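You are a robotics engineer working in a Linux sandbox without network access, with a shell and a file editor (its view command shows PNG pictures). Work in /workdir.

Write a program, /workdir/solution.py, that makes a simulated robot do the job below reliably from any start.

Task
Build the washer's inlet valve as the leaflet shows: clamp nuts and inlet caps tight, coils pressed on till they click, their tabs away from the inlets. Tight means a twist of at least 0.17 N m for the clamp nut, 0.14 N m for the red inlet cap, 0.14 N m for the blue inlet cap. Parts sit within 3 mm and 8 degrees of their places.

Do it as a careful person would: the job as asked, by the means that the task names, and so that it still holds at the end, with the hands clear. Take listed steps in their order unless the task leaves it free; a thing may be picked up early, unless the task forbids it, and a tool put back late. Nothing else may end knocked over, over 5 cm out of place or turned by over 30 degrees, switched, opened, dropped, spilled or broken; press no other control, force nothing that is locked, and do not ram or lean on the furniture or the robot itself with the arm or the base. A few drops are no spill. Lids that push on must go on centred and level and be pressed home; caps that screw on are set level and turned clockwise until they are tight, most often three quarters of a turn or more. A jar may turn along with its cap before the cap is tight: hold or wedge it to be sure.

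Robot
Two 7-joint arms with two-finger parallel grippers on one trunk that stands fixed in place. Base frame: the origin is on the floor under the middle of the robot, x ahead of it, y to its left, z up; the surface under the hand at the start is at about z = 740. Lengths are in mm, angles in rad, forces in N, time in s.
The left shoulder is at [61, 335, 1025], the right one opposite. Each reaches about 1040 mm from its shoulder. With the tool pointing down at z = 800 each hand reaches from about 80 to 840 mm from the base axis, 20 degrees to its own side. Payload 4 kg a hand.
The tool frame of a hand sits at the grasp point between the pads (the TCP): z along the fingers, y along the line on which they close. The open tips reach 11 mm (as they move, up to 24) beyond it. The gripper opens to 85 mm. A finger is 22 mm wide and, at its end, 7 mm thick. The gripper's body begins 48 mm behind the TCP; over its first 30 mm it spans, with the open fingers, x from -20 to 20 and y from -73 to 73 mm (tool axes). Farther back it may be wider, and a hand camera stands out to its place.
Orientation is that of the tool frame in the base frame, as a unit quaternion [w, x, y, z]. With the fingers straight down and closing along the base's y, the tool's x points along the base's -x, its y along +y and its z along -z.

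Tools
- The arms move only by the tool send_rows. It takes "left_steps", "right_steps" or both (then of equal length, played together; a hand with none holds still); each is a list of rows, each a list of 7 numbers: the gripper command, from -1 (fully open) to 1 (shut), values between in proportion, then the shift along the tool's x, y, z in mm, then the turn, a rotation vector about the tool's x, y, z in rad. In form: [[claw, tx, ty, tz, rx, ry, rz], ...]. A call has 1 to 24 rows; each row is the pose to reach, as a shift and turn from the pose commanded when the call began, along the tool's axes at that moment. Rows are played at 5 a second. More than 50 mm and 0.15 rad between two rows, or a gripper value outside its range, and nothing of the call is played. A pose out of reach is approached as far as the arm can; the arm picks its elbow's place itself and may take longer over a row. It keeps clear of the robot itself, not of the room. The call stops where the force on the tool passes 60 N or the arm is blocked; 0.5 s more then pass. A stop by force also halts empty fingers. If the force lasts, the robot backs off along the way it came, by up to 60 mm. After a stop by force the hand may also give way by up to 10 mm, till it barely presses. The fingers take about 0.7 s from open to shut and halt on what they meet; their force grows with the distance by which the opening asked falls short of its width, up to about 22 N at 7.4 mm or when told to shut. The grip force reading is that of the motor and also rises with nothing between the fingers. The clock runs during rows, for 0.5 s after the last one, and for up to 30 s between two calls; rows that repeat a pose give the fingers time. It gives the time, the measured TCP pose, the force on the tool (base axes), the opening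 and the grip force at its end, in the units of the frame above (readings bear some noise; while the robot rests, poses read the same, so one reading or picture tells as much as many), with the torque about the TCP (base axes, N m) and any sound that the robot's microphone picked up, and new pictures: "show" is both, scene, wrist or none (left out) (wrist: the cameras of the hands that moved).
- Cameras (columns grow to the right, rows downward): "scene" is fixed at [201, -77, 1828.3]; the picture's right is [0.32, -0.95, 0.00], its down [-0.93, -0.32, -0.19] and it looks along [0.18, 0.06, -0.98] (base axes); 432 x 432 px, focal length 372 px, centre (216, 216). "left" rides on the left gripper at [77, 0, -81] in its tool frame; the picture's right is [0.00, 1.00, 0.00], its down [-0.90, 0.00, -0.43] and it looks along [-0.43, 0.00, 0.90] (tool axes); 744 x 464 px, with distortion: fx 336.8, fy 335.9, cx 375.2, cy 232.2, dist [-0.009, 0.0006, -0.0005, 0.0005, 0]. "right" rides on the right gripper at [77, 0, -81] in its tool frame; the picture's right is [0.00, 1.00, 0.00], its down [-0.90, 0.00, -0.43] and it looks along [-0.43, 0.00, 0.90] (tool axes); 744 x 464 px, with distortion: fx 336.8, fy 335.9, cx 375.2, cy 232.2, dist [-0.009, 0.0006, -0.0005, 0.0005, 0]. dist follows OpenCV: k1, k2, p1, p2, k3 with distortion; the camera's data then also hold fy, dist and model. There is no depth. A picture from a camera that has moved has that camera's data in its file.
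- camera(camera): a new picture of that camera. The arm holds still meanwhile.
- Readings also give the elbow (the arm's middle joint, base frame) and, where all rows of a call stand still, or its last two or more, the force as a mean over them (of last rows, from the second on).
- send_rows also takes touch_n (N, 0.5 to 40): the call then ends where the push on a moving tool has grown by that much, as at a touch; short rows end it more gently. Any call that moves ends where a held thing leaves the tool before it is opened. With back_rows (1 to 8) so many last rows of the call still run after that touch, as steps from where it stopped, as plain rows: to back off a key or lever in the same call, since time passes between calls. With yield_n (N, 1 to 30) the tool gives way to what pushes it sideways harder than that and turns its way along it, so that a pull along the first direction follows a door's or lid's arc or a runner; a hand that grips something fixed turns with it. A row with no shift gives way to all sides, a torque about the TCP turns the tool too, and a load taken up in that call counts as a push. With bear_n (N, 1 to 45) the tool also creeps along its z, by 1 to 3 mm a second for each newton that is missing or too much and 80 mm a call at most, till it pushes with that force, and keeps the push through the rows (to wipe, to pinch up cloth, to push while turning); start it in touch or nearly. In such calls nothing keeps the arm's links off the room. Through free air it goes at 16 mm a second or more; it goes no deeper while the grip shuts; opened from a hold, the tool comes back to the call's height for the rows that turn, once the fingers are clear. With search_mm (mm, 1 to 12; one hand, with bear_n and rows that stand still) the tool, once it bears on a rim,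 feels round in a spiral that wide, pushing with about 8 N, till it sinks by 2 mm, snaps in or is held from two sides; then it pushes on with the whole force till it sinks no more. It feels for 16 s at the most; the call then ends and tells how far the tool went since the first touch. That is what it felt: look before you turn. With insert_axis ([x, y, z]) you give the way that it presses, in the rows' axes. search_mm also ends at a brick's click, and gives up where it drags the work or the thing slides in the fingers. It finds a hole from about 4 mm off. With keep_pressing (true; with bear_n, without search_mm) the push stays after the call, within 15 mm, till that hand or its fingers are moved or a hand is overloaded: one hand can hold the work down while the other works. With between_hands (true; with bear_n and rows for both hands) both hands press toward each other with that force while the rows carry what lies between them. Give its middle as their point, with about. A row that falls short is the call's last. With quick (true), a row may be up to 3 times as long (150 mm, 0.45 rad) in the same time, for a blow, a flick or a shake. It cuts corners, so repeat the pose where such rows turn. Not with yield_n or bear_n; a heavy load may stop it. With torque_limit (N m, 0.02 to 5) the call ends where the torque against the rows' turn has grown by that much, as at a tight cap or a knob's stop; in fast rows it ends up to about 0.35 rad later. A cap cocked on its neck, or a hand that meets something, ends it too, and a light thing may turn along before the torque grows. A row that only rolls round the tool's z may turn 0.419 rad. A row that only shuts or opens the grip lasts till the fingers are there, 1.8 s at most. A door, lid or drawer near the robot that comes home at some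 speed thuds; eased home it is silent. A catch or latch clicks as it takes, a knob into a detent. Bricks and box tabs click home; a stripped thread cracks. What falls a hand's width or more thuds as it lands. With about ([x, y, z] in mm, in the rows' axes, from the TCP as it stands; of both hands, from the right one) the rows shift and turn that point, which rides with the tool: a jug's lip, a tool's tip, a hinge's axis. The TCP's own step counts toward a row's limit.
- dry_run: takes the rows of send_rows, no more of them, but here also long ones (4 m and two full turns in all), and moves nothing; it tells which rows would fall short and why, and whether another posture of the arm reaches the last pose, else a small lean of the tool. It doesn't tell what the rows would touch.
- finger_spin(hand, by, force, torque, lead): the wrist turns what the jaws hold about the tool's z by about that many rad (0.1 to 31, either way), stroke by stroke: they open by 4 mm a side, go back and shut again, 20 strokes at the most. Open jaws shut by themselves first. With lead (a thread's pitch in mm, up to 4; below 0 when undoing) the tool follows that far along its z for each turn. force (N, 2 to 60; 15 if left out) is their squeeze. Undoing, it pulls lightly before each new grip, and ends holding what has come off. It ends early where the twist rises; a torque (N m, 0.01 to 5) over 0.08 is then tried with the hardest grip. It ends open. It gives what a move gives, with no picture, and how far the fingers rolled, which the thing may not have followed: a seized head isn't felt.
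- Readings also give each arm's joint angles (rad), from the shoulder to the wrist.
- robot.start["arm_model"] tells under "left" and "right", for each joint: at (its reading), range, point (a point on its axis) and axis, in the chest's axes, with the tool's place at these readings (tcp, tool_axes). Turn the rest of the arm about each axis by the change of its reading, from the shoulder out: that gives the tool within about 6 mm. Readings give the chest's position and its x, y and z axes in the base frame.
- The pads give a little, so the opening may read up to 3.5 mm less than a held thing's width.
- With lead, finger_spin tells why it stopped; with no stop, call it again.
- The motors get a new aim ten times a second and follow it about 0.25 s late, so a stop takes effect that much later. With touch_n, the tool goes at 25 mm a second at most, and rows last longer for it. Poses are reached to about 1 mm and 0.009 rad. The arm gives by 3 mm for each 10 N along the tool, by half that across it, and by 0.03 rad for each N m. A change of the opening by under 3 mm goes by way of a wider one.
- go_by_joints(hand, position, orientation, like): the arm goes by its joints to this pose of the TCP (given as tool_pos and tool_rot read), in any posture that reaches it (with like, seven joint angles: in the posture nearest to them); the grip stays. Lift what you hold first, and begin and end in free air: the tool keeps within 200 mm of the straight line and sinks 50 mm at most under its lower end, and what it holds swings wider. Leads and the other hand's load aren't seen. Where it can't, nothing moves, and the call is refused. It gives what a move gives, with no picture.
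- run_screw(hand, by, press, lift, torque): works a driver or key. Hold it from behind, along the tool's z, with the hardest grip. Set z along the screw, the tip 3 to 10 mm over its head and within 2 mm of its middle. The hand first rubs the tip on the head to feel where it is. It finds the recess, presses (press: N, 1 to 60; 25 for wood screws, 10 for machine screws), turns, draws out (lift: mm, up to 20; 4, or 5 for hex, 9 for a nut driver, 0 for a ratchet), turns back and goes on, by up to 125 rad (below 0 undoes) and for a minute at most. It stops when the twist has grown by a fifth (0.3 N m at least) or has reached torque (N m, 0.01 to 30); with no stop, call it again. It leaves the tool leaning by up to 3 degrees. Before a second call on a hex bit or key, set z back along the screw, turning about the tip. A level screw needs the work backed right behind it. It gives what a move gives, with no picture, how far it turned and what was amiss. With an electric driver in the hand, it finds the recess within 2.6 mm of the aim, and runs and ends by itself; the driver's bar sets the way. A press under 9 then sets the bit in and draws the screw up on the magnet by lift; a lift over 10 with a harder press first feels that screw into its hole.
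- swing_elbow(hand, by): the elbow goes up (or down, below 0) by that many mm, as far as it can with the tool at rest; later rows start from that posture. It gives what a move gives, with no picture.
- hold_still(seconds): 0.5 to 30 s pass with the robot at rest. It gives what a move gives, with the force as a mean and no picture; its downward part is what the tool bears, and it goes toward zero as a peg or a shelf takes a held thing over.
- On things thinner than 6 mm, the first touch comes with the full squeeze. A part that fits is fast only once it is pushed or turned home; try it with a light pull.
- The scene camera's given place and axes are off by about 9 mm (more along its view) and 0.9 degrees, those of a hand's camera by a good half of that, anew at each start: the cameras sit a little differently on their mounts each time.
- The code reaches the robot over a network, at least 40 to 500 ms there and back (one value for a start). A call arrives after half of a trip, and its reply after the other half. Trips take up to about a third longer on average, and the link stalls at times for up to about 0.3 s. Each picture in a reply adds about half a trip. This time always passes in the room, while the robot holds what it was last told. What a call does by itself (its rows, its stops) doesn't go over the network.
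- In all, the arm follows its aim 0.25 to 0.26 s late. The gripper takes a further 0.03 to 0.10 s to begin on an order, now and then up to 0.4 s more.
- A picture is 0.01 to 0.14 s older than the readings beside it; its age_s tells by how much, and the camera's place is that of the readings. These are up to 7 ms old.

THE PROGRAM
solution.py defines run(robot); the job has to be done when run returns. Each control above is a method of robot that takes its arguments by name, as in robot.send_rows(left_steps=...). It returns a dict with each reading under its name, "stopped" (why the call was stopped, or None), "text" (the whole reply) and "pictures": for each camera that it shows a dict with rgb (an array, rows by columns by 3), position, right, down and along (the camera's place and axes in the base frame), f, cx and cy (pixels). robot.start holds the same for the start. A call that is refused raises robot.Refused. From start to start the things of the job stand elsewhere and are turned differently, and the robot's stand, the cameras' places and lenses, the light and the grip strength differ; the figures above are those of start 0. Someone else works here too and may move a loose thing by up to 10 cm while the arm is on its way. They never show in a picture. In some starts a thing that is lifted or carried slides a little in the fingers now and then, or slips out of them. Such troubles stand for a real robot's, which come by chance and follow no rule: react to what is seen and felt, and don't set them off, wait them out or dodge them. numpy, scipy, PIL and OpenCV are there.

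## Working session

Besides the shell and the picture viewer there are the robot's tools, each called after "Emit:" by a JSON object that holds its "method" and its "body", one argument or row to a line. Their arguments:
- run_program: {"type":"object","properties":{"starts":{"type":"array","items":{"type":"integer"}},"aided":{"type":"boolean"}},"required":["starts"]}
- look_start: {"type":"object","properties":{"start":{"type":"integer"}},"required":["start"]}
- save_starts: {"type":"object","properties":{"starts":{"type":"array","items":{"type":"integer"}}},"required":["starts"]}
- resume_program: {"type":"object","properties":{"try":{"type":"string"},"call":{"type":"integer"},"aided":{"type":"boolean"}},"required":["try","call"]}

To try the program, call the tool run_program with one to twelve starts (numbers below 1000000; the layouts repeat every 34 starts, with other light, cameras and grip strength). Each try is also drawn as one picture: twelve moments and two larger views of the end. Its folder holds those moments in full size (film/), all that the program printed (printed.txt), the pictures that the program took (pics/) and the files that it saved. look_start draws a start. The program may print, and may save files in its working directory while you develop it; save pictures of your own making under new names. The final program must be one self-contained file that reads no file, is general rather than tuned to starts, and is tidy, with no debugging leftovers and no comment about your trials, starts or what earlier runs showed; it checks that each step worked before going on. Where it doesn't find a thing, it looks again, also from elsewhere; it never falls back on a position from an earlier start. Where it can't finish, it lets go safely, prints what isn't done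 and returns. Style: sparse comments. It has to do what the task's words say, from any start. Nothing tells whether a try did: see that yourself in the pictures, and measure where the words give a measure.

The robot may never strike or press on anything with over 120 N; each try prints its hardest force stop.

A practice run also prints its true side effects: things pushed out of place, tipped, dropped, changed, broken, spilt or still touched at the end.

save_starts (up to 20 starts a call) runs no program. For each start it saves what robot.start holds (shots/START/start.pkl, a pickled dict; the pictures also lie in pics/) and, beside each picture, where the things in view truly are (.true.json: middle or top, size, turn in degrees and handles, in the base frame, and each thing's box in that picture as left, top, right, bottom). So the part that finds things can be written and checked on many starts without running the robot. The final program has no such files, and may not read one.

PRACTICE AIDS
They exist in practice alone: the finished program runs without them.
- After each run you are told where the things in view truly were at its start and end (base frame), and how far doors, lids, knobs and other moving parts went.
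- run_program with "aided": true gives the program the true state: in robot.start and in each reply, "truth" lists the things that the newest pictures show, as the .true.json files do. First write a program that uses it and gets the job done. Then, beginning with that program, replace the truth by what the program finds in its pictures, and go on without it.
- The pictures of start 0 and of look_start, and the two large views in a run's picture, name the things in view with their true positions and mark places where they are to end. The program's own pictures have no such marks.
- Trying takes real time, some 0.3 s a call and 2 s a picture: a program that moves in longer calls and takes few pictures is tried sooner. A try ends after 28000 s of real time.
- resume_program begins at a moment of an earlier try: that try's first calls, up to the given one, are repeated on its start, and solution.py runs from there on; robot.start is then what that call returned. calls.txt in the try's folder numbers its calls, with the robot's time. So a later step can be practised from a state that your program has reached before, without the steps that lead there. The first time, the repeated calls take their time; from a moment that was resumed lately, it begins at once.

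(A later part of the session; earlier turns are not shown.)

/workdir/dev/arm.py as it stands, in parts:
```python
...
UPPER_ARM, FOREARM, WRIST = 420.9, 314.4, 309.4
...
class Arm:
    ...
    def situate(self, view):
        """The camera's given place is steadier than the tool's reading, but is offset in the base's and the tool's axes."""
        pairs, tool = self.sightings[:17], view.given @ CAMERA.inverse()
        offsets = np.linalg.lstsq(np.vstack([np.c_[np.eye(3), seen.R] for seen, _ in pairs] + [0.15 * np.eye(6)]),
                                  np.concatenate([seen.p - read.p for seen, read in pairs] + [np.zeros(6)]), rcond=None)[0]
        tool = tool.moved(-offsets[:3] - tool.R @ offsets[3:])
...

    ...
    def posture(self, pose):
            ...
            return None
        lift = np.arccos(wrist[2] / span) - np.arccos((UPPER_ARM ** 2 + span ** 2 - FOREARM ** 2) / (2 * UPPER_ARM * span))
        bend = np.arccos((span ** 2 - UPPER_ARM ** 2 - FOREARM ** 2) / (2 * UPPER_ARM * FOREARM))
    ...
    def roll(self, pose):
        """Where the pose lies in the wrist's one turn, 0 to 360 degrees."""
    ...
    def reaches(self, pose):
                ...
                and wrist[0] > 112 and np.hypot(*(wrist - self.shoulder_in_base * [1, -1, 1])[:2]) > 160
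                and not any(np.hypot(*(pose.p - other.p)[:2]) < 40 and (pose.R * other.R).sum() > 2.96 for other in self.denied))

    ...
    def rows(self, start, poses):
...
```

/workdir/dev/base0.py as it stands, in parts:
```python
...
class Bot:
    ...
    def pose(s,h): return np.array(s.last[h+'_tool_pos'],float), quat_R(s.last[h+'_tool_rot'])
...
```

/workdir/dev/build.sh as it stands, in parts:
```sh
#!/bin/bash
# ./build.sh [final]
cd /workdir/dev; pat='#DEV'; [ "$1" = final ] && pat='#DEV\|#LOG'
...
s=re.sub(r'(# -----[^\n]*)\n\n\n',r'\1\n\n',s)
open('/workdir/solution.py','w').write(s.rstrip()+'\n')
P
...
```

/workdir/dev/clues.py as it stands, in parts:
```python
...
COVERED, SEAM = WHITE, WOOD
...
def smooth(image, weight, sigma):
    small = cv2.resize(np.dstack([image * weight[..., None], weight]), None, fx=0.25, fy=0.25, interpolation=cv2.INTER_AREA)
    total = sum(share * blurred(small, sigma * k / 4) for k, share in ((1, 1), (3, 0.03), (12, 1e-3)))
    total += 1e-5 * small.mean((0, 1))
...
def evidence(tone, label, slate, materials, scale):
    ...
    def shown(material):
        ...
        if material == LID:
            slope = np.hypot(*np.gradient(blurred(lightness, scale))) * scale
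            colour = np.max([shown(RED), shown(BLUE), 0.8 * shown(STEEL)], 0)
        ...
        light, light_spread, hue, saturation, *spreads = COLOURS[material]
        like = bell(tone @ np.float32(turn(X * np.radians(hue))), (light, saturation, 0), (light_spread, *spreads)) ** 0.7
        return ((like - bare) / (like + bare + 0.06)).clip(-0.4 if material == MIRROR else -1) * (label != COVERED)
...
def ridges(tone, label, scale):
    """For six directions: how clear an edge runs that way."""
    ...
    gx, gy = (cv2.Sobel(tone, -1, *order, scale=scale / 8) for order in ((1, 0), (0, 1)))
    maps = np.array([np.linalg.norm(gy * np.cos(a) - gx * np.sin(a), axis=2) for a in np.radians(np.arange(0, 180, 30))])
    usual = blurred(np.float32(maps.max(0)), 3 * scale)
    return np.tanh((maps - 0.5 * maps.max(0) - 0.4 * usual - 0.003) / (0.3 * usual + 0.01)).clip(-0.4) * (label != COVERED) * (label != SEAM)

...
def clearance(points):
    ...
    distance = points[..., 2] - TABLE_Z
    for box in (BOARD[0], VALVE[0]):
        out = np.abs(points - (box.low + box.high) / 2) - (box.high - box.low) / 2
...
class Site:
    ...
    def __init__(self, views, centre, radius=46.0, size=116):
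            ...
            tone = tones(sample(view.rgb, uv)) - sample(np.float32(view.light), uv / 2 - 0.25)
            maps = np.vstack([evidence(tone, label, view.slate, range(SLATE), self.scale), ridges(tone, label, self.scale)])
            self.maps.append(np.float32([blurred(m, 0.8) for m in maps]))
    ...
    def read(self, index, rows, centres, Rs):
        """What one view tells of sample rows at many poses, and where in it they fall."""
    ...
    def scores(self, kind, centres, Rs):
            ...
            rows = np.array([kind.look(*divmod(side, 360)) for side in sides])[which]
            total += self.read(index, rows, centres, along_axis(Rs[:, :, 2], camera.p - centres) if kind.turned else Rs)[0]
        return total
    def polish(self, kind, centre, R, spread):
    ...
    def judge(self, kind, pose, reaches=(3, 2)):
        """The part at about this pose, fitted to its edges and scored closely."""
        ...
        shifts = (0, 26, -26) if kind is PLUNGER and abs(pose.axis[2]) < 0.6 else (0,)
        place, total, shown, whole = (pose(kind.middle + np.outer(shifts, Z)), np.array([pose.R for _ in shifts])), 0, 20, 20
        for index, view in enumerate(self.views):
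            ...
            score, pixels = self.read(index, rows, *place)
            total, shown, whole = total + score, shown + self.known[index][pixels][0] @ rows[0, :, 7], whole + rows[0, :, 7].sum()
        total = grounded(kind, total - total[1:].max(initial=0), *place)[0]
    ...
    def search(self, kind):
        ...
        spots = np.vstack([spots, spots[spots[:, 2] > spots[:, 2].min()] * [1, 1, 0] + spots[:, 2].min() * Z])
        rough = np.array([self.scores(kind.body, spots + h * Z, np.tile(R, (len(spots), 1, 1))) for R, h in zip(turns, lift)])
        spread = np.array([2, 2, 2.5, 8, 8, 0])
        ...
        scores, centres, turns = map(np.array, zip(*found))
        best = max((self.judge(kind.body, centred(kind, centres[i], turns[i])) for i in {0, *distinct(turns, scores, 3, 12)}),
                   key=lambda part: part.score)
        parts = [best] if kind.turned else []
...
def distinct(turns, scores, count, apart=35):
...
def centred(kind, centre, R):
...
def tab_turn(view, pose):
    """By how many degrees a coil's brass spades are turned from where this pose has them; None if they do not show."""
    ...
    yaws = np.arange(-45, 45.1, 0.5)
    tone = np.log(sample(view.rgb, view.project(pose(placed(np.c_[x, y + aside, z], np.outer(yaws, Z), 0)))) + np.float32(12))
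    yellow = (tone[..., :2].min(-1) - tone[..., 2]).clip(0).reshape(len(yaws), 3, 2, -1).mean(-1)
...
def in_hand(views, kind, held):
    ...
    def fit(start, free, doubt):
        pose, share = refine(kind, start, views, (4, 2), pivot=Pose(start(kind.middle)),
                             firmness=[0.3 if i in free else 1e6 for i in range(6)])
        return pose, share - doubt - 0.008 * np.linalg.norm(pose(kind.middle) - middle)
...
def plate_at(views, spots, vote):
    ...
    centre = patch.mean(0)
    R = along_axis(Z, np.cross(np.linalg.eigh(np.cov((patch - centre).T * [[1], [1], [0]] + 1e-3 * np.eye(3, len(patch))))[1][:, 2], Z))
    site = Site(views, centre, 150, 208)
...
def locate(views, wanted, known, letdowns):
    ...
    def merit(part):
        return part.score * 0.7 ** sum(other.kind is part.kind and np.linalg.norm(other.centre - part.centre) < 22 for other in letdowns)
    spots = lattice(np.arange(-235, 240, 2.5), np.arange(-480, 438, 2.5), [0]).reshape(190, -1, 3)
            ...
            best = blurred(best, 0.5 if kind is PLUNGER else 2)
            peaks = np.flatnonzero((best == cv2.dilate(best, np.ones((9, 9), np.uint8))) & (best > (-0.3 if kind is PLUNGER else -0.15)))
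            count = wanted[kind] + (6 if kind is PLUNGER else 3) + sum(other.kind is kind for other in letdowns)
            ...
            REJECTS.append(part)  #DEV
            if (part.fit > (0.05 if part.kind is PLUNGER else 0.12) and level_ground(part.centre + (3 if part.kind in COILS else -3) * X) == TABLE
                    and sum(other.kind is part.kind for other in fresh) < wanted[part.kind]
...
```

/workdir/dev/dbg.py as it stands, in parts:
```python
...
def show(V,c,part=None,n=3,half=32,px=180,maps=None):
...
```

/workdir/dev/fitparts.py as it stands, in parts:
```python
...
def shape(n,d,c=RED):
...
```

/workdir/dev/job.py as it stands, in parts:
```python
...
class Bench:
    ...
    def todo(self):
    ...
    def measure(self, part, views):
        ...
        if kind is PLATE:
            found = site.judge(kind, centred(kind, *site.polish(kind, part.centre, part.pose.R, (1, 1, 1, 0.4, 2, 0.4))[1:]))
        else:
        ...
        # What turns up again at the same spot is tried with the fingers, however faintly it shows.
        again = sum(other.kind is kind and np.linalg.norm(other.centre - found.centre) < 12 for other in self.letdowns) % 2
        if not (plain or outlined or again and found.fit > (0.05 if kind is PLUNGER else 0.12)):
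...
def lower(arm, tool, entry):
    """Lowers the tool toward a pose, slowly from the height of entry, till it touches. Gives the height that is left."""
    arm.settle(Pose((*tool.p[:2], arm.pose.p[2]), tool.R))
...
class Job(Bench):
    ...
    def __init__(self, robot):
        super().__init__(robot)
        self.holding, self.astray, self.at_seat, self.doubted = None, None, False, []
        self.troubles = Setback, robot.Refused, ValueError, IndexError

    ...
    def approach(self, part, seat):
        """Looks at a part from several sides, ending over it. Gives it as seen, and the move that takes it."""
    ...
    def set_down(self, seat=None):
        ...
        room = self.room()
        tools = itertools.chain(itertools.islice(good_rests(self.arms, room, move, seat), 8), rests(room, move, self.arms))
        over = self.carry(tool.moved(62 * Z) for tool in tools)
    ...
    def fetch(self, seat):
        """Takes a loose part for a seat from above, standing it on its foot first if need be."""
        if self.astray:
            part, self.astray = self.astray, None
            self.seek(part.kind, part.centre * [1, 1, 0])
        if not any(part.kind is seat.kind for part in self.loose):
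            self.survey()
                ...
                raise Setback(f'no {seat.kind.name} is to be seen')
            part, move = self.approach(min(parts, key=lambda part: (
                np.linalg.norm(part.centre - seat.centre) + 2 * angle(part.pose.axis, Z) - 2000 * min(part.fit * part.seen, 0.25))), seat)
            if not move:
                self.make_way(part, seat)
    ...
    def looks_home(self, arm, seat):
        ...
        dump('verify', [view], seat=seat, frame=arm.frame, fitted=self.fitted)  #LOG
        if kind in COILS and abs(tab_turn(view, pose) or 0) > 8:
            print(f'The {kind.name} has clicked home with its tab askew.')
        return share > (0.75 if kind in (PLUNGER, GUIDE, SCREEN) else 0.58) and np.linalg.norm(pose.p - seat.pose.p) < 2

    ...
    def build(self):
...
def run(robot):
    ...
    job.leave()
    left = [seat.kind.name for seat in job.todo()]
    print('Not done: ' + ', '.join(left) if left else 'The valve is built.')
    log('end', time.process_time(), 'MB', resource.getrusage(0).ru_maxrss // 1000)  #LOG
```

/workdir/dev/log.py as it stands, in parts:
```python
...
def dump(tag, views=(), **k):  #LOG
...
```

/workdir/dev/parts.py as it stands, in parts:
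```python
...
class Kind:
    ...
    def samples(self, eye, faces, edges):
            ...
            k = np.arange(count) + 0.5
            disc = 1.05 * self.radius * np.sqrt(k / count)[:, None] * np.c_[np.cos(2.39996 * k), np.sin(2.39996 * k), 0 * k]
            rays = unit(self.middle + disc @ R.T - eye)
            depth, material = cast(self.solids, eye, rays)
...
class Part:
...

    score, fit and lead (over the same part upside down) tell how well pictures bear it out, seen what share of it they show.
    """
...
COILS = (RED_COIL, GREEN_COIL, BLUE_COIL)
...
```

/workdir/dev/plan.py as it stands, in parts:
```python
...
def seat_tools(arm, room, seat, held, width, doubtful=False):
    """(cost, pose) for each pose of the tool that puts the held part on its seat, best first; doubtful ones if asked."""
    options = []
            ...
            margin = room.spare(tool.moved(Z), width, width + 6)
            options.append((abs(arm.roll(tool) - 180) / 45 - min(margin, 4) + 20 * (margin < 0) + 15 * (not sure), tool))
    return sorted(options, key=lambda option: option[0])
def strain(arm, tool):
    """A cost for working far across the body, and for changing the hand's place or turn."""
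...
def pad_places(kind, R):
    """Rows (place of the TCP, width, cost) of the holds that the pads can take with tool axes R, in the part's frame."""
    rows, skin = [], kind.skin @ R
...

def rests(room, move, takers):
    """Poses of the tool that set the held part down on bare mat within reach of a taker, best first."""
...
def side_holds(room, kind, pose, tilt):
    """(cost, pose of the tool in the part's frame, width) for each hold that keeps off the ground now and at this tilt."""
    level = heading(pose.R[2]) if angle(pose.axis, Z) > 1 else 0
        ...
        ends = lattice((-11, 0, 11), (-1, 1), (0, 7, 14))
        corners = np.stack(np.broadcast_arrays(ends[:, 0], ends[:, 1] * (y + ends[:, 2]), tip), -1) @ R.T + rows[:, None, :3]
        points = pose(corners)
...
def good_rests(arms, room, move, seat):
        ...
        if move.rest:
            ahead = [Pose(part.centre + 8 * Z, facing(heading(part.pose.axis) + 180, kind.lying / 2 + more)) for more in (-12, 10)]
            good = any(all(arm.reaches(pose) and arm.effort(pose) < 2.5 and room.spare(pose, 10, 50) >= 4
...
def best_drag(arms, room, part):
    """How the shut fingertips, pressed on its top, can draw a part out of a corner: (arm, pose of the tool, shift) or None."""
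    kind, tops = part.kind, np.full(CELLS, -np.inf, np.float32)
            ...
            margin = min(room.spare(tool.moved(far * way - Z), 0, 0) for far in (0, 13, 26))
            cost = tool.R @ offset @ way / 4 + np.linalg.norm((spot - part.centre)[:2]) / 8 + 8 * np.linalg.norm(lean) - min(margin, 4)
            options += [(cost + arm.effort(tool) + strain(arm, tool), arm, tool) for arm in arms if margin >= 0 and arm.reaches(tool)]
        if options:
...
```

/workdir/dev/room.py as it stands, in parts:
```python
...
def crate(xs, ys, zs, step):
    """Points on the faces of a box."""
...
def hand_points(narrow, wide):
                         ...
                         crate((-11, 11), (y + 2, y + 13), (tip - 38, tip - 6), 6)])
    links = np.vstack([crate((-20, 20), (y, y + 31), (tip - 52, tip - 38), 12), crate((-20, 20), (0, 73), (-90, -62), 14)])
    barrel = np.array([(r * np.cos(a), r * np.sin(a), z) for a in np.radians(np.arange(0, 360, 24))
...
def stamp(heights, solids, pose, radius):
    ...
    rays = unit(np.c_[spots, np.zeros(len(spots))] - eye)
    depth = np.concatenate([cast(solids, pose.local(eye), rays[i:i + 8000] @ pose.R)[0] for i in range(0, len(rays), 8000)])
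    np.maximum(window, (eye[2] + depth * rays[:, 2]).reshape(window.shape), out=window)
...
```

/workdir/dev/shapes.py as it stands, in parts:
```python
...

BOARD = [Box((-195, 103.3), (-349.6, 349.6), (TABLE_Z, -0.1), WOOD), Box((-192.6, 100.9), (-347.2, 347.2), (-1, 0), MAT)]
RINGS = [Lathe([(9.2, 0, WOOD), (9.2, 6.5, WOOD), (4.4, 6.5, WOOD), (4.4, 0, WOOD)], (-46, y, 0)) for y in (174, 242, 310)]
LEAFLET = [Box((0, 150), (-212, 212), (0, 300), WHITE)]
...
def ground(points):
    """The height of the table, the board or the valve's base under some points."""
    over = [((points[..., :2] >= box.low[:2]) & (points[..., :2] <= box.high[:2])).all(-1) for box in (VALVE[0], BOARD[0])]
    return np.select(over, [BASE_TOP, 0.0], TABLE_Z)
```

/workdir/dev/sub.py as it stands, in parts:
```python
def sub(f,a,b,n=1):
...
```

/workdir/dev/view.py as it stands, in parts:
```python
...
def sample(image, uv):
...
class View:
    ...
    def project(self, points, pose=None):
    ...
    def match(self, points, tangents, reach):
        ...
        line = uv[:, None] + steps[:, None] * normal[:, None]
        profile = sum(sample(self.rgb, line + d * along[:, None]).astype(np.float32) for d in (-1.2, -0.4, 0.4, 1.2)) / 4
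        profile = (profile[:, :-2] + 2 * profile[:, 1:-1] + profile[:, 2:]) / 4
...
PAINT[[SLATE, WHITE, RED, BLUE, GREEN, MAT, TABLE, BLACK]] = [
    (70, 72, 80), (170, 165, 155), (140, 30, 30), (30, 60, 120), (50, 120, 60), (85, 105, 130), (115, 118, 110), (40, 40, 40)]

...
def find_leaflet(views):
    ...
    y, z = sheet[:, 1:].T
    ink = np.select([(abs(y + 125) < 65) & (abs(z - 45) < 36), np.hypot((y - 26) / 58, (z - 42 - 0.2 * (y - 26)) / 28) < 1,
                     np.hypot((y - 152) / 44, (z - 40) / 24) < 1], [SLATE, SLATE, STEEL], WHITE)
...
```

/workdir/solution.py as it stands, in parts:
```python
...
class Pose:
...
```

```bash
cd /workdir/dev && cp ../solution.py /workdir/tmp/before.py && mkdir -p /workdir/tmp/bak32 && cp *.py /workdir/tmp/bak32/ && cat > e.py <<'E'
from sub import sub
def wrap(file, before, after, hang=None):
    """Breaks the one line holding before+' '+after there, aligned with the innermost open bracket."""
    s = open(file).read(); key = before + ' ' + after
    assert s.count(key) == 1, (file, key, s.count(key))
    i = s.index(key) + len(before); start = s.rfind('\n', 0, i) + 1
    stack = []
    for k, c in enumerate(s[start:i]):
        if c in '([{': stack.append(k + 1)
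        if c in ')]}' and stack: stack.pop()
    line = s[start:i]; col = stack[-1] if stack else len(line) - len(line.lstrip())
    open(file, 'w').write(s[:i] + '\n' + ' ' * (hang or col) + s[i + 1:])
wrap('shapes.py', "-0.1), WOOD),", "Box((-192.6")
wrap('shapes.py', "(-46, y, 0))", "for y in")
wrap('shapes.py', "box.high[:2])).all(-1)", "for box in")
wrap('view.py', ".astype(np.float32)", "for d in")
wrap('view.py', "(85, 105, 130),", "(115, 118")
wrap('view.py', "(abs(z - 45) < 36),", "np.hypot")
wrap('clues.py', "None, fx=0.25, fy=0.25,", "interpolation=cv2.INTER_AREA)\n    total")
wrap('clues.py', "(light, saturation, 0),", "(light_spread")
wrap('clues.py', "gx * np.sin(a), axis=2)", "for a in")
wrap('clues.py', "range(SLATE), self.scale),", "ridges(")
wrap('clues.py', "(len(spots), 1, 1)))", "for R, h in")
sub('clues.py', "best = max((self.judge(kind.body, centred(kind, centres[i], turns[i])) for i in {0, *distinct(turns, scores, 3, 12)}),\n                   key=lambda part: part.score)",
    "best = max((self.judge(kind.body, centred(kind, centres[i], turns[i]))\n                    for i in {0, *distinct(turns, scores, 3, 12)}), key=lambda part: part.score)")
wrap('clues.py', "part.centre) < 22", "for other in letdowns")
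wrap('clues.py', "np.ones((9, 9), np.uint8)))", "& (best >")
wrap('clues.py', "PLUNGER else 0.12)", "and level_ground")
wrap('arm.py', "for seen, read in pairs] + [np.zeros(6)]),", "rcond")
wrap('arm.py', ".sum() > 2.96", "for other in")
wrap('room.py', "(tip - 52, tip - 38), 12),", "crate(")
wrap('room.py', "@ pose.R)[0]", "for i in range")
wrap('plan.py', "kind.lying / 2 + more))", "for more in")
wrap('plan.py', "strain(arm, tool), arm, tool)", "for arm in arms if margin")
wrap('job.py', "move, seat), 8),", "rests(room")
import shutil, subprocess, ast
subprocess.run('./build.sh final', shell=True)
print('same AST', ast.dump(ast.parse(open('/workdir/solution.py').read())) == ast.dump(ast.parse(open('/workdir/tmp/before.py').read())))

sub('parts.py', """            disc = 1.05 * self.radius * np.sqrt(k / count)[:, None] * np.c_[np.cos(2.39996 * k), np.sin(2.39996 * k), 0 * k]
""", """            spiral = np.c_[np.cos(2.39996 * k), np.sin(2.39996 * k), 0 * k]
            disc = 1.05 * self.radius * np.sqrt(k / count)[:, None] * spiral
""")
sub('parts.py', "    score, fit and lead (over the same part upside down) tell how well pictures bear it out, seen what share of it they show.",
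    "    score, fit and lead (over the same part upside down) tell how well pictures bear it out;\n    seen is the share of it that they show.")
sub('clues.py', "    return np.tanh((maps - 0.5 * maps.max(0) - 0.4 * usual - 0.003) / (0.3 * usual + 0.01)).clip(-0.4) * (label != COVERED) * (label != SEAM)",
    "    clear = np.tanh((maps - 0.5 * maps.max(0) - 0.4 * usual - 0.003) / (0.3 * usual + 0.01)).clip(-0.4)\n    return clear * (label != COVERED) * (label != SEAM)")
sub('clues.py', "            total += self.read(index, rows, centres, along_axis(Rs[:, :, 2], camera.p - centres) if kind.turned else Rs)[0]",
    "            turns = along_axis(Rs[:, :, 2], camera.p - centres) if kind.turned else Rs\n            total += self.read(index, rows, centres, turns)[0]")
sub('clues.py', "        place, total, shown, whole = (pose(kind.middle + np.outer(shifts, Z)), np.array([pose.R for _ in shifts])), 0, 20, 20",
    "        place = pose(kind.middle + np.outer(shifts, Z)), np.array([pose.R for _ in shifts])\n        total, shown, whole = 0, 20, 20")
sub('clues.py', "            total, shown, whole = total + score, shown + self.known[index][pixels][0] @ rows[0, :, 7], whole + rows[0, :, 7].sum()",
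    "            weights = rows[0, :, 7]\n            total, shown, whole = total + score, shown + self.known[index][pixels][0] @ weights, whole + weights.sum()")
sub('clues.py', "    tone = np.log(sample(view.rgb, view.project(pose(placed(np.c_[x, y + aside, z], np.outer(yaws, Z), 0)))) + np.float32(12))",
    "    places = pose(placed(np.c_[x, y + aside, z], np.outer(yaws, Z), 0))\n    tone = np.log(sample(view.rgb, view.project(places)) + np.float32(12))")
sub('clues.py', "    R = along_axis(Z, np.cross(np.linalg.eigh(np.cov((patch - centre).T * [[1], [1], [0]] + 1e-3 * np.eye(3, len(patch))))[1][:, 2], Z))",
    "    spread = np.cov((patch - centre).T * [[1], [1], [0]] + 1e-3 * np.eye(3, len(patch)))\n    R = along_axis(Z, np.cross(np.linalg.eigh(spread)[1][:, 2], Z))")
sub('arm.py', '''"""The camera's given place is steadier than the tool's reading, but is offset in the base's and the tool's axes."""''',
    '''"""Places a view. The camera's given place is steadier than the tool's reading, but has fixed offsets."""''')
sub('arm.py', "        lift = np.arccos(wrist[2] / span) - np.arccos((UPPER_ARM ** 2 + span ** 2 - FOREARM ** 2) / (2 * UPPER_ARM * span))",
    "        rise = np.arccos((UPPER_ARM ** 2 + span ** 2 - FOREARM ** 2) / (2 * UPPER_ARM * span))\n        lift = np.arccos(wrist[2] / span) - rise")
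sub('plan.py', '"""(cost, pose) for each pose of the tool that puts the held part on its seat, best first; doubtful ones if asked."""',
    '"""(cost, pose of the tool) for each way to put the held part on its seat, best first; doubtful ones if asked."""')
sub('plan.py', "            options.append((abs(arm.roll(tool) - 180) / 45 - min(margin, 4) + 20 * (margin < 0) + 15 * (not sure), tool))",
    "            cost = abs(arm.roll(tool) - 180) / 45 - min(margin, 4) + 20 * (margin < 0) + 15 * (not sure)\n            options.append((cost, tool))")
sub('plan.py', '''"""Rows (place of the TCP, width, cost) of the holds that the pads can take with tool axes R, in the part's frame."""''',
    '''"""Rows (place of the TCP, width, cost) of the holds with tool axes R, in the part's frame."""''')
sub('plan.py', '''"""(cost, pose of the tool in the part's frame, width) for each hold that keeps off the ground now and at this tilt."""''',
    '''"""(cost, pose of the tool in the part's frame, width) for each hold clear of the ground now and at this tilt."""''')
sub('plan.py', "        corners = np.stack(np.broadcast_arrays(ends[:, 0], ends[:, 1] * (y + ends[:, 2]), tip), -1) @ R.T + rows[:, None, :3]",
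    "        tips = np.stack(np.broadcast_arrays(ends[:, 0], ends[:, 1] * (y + ends[:, 2]), tip), -1)\n        corners = tips @ R.T + rows[:, None, :3]")
sub('plan.py', '"""How the shut fingertips, pressed on its top, can draw a part out of a corner: (arm, pose of the tool, shift) or None."""',
    '"""How shut fingertips on its top can draw a part out of a corner: (arm, pose of the tool, shift) or None."""')
sub('plan.py', "            cost = tool.R @ offset @ way / 4 + np.linalg.norm((spot - part.centre)[:2]) / 8 + 8 * np.linalg.norm(lean) - min(margin, 4)",
    "            cost = (tool.R @ offset @ way / 4 + np.linalg.norm((spot - part.centre)[:2]) / 8\n                    + 8 * np.linalg.norm(lean) - min(margin, 4))")
sub('job.py', "            found = site.judge(kind, centred(kind, *site.polish(kind, part.centre, part.pose.R, (1, 1, 1, 0.4, 2, 0.4))[1:]))",
    "            _, centre, R = site.polish(kind, part.centre, part.pose.R, (1, 1, 1, 0.4, 2, 0.4))\n            found = site.judge(kind, centred(kind, centre, R))")
wrap('job.py', "found.centre) < 12", "for other in self.letdowns")
sub('job.py', '"""Lowers the tool toward a pose, slowly from the height of entry, till it touches. Gives the height that is left."""',
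    '"""Lowers the tool toward a pose, slowly from the height of entry, till it touches. Gives the height left."""')
sub('job.py', """            part, move = self.approach(min(parts, key=lambda part: (
                np.linalg.norm(part.centre - seat.centre) + 2 * angle(part.pose.axis, Z) - 2000 * min(part.fit * part.seen, 0.25))), seat)
""", """            part, move = self.approach(min(parts, key=cost), seat)
""")
sub('job.py', '''standing it on its foot first if need be."""
''', '''standing it on its foot first if need be."""
        def cost(part):
            return (np.linalg.norm(part.centre - seat.centre) + 2 * angle(part.pose.axis, Z)
                    - 2000 * min(part.fit * part.seen, 0.25))
''')
sub('job.py', """        if kind in COILS and abs(tab_turn(view, pose) or 0) > 8:
            print(f'The {kind.name} has clicked home with its tab askew.')
""", """        if kind in COILS:
            self.tabs[kind] = abs(tab_turn(view, pose) or 0)
""")
sub('job.py', "self.holding, self.astray, self.at_seat, self.doubted = None, None, False, []", "self.holding, self.astray, self.at_seat, self.doubted, self.tabs = None, None, False, [], {}")
sub('job.py', "robot.Refused, ValueError, IndexError", "robot.Refused, ValueError, IndexError, cv2.error")
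sub('job.py', """    left = [seat.kind.name for seat in job.todo()]
""", """    left = [seat.kind.name for seat in job.todo()]
    left += [f'{kind.name} (its tab is askew)' for kind, degrees in job.tabs.items() if degrees > 8]
""")
sub('build.sh', "open('/workdir/solution.py','w')", """import ast
L=s.split('\\n'); body=ast.parse(s).body
for a,b in list(zip(body,body[1:]))[::-1]:
    if isinstance(a,(ast.FunctionDef,ast.ClassDef)):
        k=a.end_lineno; n=0
        while not L[k+n].strip(): n+=1
        L[k:k+n]=['','']
s='\\n'.join(L)
open('/workdir/solution.py','w')""")
E
PYTHONPATH=. python3 e.py && ./build.sh final && awk 'length>120' ../solution.py; cat > lint.py <<'E'
import ast,re,collections,symtable,builtins
src=open('/workdir/solution.py').read(); t=ast.parse(src)
loads=collections.Counter(n.id for n in ast.walk(t) if isinstance(n,ast.Name) and isinstance(n.ctx,ast.Load))
attrs=collections.Counter(n.attr for n in ast.walk(t) if isinstance(n,ast.Attribute) and isinstance(n.ctx,ast.Load))
top=symtable.symtable(src,'s','exec'); G={s.get_name() for s in top.get_symbols() if s.is_assigned() or s.is_imported()}
print('unused globals',[g for g in G if not loads[g]])
print('unused methods',[f.name for c in t.body if isinstance(c,ast.ClassDef) for f in c.body if isinstance(f,ast.FunctionDef) and not attrs[f.name] and not f.name.startswith('__')])
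print('unused attrs',{n.attr for n in ast.walk(t) if isinstance(n,ast.Attribute) and isinstance(n.ctx,ast.Store) and not attrs[n.attr]})
def walk(s):
    for y in s.get_symbols():
        if y.is_global() and y.is_referenced() and y.get_name() not in G and not hasattr(builtins,y.get_name()): print('undefined',s.get_name(),y.get_name())
    for c in s.get_children(): walk(c)
walk(top)
for f in ast.walk(t):
    if isinstance(f,ast.FunctionDef):
        L={n.id for n in ast.walk(f) if isinstance(n,ast.Name) and isinstance(n.ctx,ast.Load)}
        S={n.id for n in ast.walk(f) if isinstance(n,ast.Name) and isinstance(n.ctx,ast.Store)}|{a.arg for a in f.args.args}
        if S-L-{'_','self'}: print('unused in',f.name,S-L-{'_','self'})
print(re.findall(r'open\(|pickle|truth|LOG|DEV|sleep',src))
E
python3 lint.py; diff <(cat /workdir/tmp/before.py) ../solution.py | grep -c '^[<>]'
```

```text
same AST True
2172 solution.py
unused globals ['run']
unused methods []
unused attrs set()
unused in votes {'layer'}
unused in edges {'eye'}
[]
141Traceback (most recent call last):
  File "<string>", line 1, in <module>
    import solution
  File "/workdir/solution.py", line 8, in <module>
    import cv2
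ModuleNotFoundError: No module named 'cv2'
```

```bash
cd /workdir/dev && cat dd.py | head -40; cat pl.py
```

```text
from data import *
from plan import *
def P(x): return Pose(*x)
def PT(x): return Part(KINDS[x[0]],Pose(x[1],x[2]))
def views(d): return [unpack(v,P(v['mount'])) for v in d['views']]
def dumps(run,tags=None):
    with open(f'/workdir/runs/{run}/dump.pkl','rb') as f:
        while True:
            try: d=pickle.load(f)
            except EOFError: return
            if not tags or d['tag'] in tags: d['run']=run; yield d
def runs(prefix): return sorted(os.path.basename(d) for d in glob.glob(f'/workdir/runs/{prefix}_*') if os.path.exists(d+'/dump.pkl'))
def over(v,kind,pose,half=28,px=300,step=1.5): return crop(v,pose(kind.middle),half,px,pose(outline(kind.solids,pose.local(v.pose.p),step)[0]))
from dd import *
import plan
class Fake:
    start=pickle.load(open('/workdir/shots/0/start.pkl','rb'))
def setup(s):
    arms=[Arm(Fake,h) for h in ('left','right')]
    for a in arms:
        a.reframe(Pose([*TV[s%34],752])); a.pose=Pose(a.frame.local([340,a.side*470,1060]),facing(a.side*90))
    return arms
def room_of(fixed,parts):
    h=fixed.copy()
    for p in parts: stamp(h,p.kind.solids,p.pose,p.kind.radius+p.kind.middle[2]+2)
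    return Room(h)
def state(run,call):
    d=[d for d in dumps(run,['measure']) if d['call']==call][0]
    arms=setup(int(run.split('start')[1])); others=[PT(x) for x in d['others']]
    return arms,room_of(fixed_heights(P(d['leaflet'])),others),settled(PT(d['found'])),others
```

```bash
cd /workdir/dev && grep -n "def unpack" -A8 data.py; cat > tq.py <<'E'
import importlib.util, pickle, numpy as np, cv2, itertools
def load(n,p):
    s=importlib.util.spec_from_file_location(n,p); m=importlib.util.module_from_spec(s); s.loader.exec_module(m); return m
def dumps(run):
    with open(f'/workdir/runs/{run}/dump.pkl','rb') as f:
        while True:
            try: yield pickle.load(f)
            except EOFError: return
D=list(dumps('032_start50'))
class Fake:
    start=pickle.load(open('/workdir/shots/16/start.pkl','rb'))
    class Refused(Exception): pass
out=[]
for m in (load('a','/workdir/tmp/before.py'),load('b','/workdir/solution.py')):
    def V(v):
        w=m.View.__new__(m.View); w.rgb=cv2.imdecode(v['png'],1); w.f,w.c,w.gap=v['f'],v['c'],v['gap']; w.size=w.rgb.shape[1::-1]
        return w.place(m.Pose(*v['tool']),m.Pose(*v['mount']))
    r=[]
    d=[d for d in D if d['tag']=='survey'][0]; leaf=m.Pose(*d['leaflet'])
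    views=[m.study(V(v),leaf) for v in d['views']]
    job=m.Job(Fake); job.leaflet=leaf; job.fixed=m.fixed_heights(leaf)
    for a in job.arms: a.reframe(m.Pose([636,10,752]))
    job.loose=[m.settled(p) for p in m.locate(views,{k:sum(s.kind is k for s in m.SEATS) for k in m.KINDS},[],[])]
    r+=[np.r_[p.centre,p.score,p.fit] for p in job.loose]
    for p in job.loose:
        seat=[s for s in m.SEATS if s.kind is p.kind][0]
        mv=m.best_move(job.arms,job.room(p),p,seat); r.append(mv.tool.p if mv else np.zeros(1))
        if p.kind is m.PLUNGER:
            g=m.best_drag(job.arms,job.room(p),p); r.append(g[1].p if g else np.zeros(1))
        if p.kind is m.PLATE:
            g=job.measure(p,views); r.append(g.centre if g else np.zeros(1))
    for d in D:
        if d['tag']=='verify' and m.KINDS[d['seat'][0]] in m.COILS:
            r.append(np.array([m.tab_turn(V(d['views'][0]),m.Pose(*d['seat'][1:])) or 99.]))
    print(len(job.loose),len(r),r[-3:]); out.append(np.concatenate(r))
print('max difference',np.abs(out[0]-out[1]).max())
E
time python3 tq.py; python3 - <<'E'
import re,glob
v=[]
for f in glob.glob('/workdir/runs/03[02]_*/log.txt'):
    for l in open(f):
        m=re.search(r'verify \w+ coil share \S+ \[.*?\] (\S+)',l)
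        if m: v.append(m[1])
print(sorted(set(v)),len(v))
E
```

```text
7:def unpack(d,mount):
8-    v=View.__new__(View); v.rgb=cv2.imdecode(d['png'],1); v.f,v.c,v.gap=d['f'],d['c'],d['gap']; v.size=v.rgb.shape[1::-1]
9-    return v.place(Pose(*d['tool']),mount)
10-def survey(s,cal=True):
11-    L=pickle.load(open(RUNS[s]+'/survey.pkl','rb')); out={}
12-    C=pickle.load(open('/workdir/dev/cal2.pkl','rb')) if cal else None
13-    for h,d in L.items():
14-        m=Pose(*d['mount']); f=Pose(*d['frame']); V=[unpack(x,m) for x in d['views']]
15-        if cal:
19 45 [array([0.5]), array([0.5]), array([99.])]
19 45 [array([0.5]), array([0.5]), array([99.])]
max difference 0.0
['-0.50', '-1.00', '0.00', '0.50', '1.00', '1.50'] 60
real	1m58.157s
user	2m1.763s
sys	0m0.889s
```

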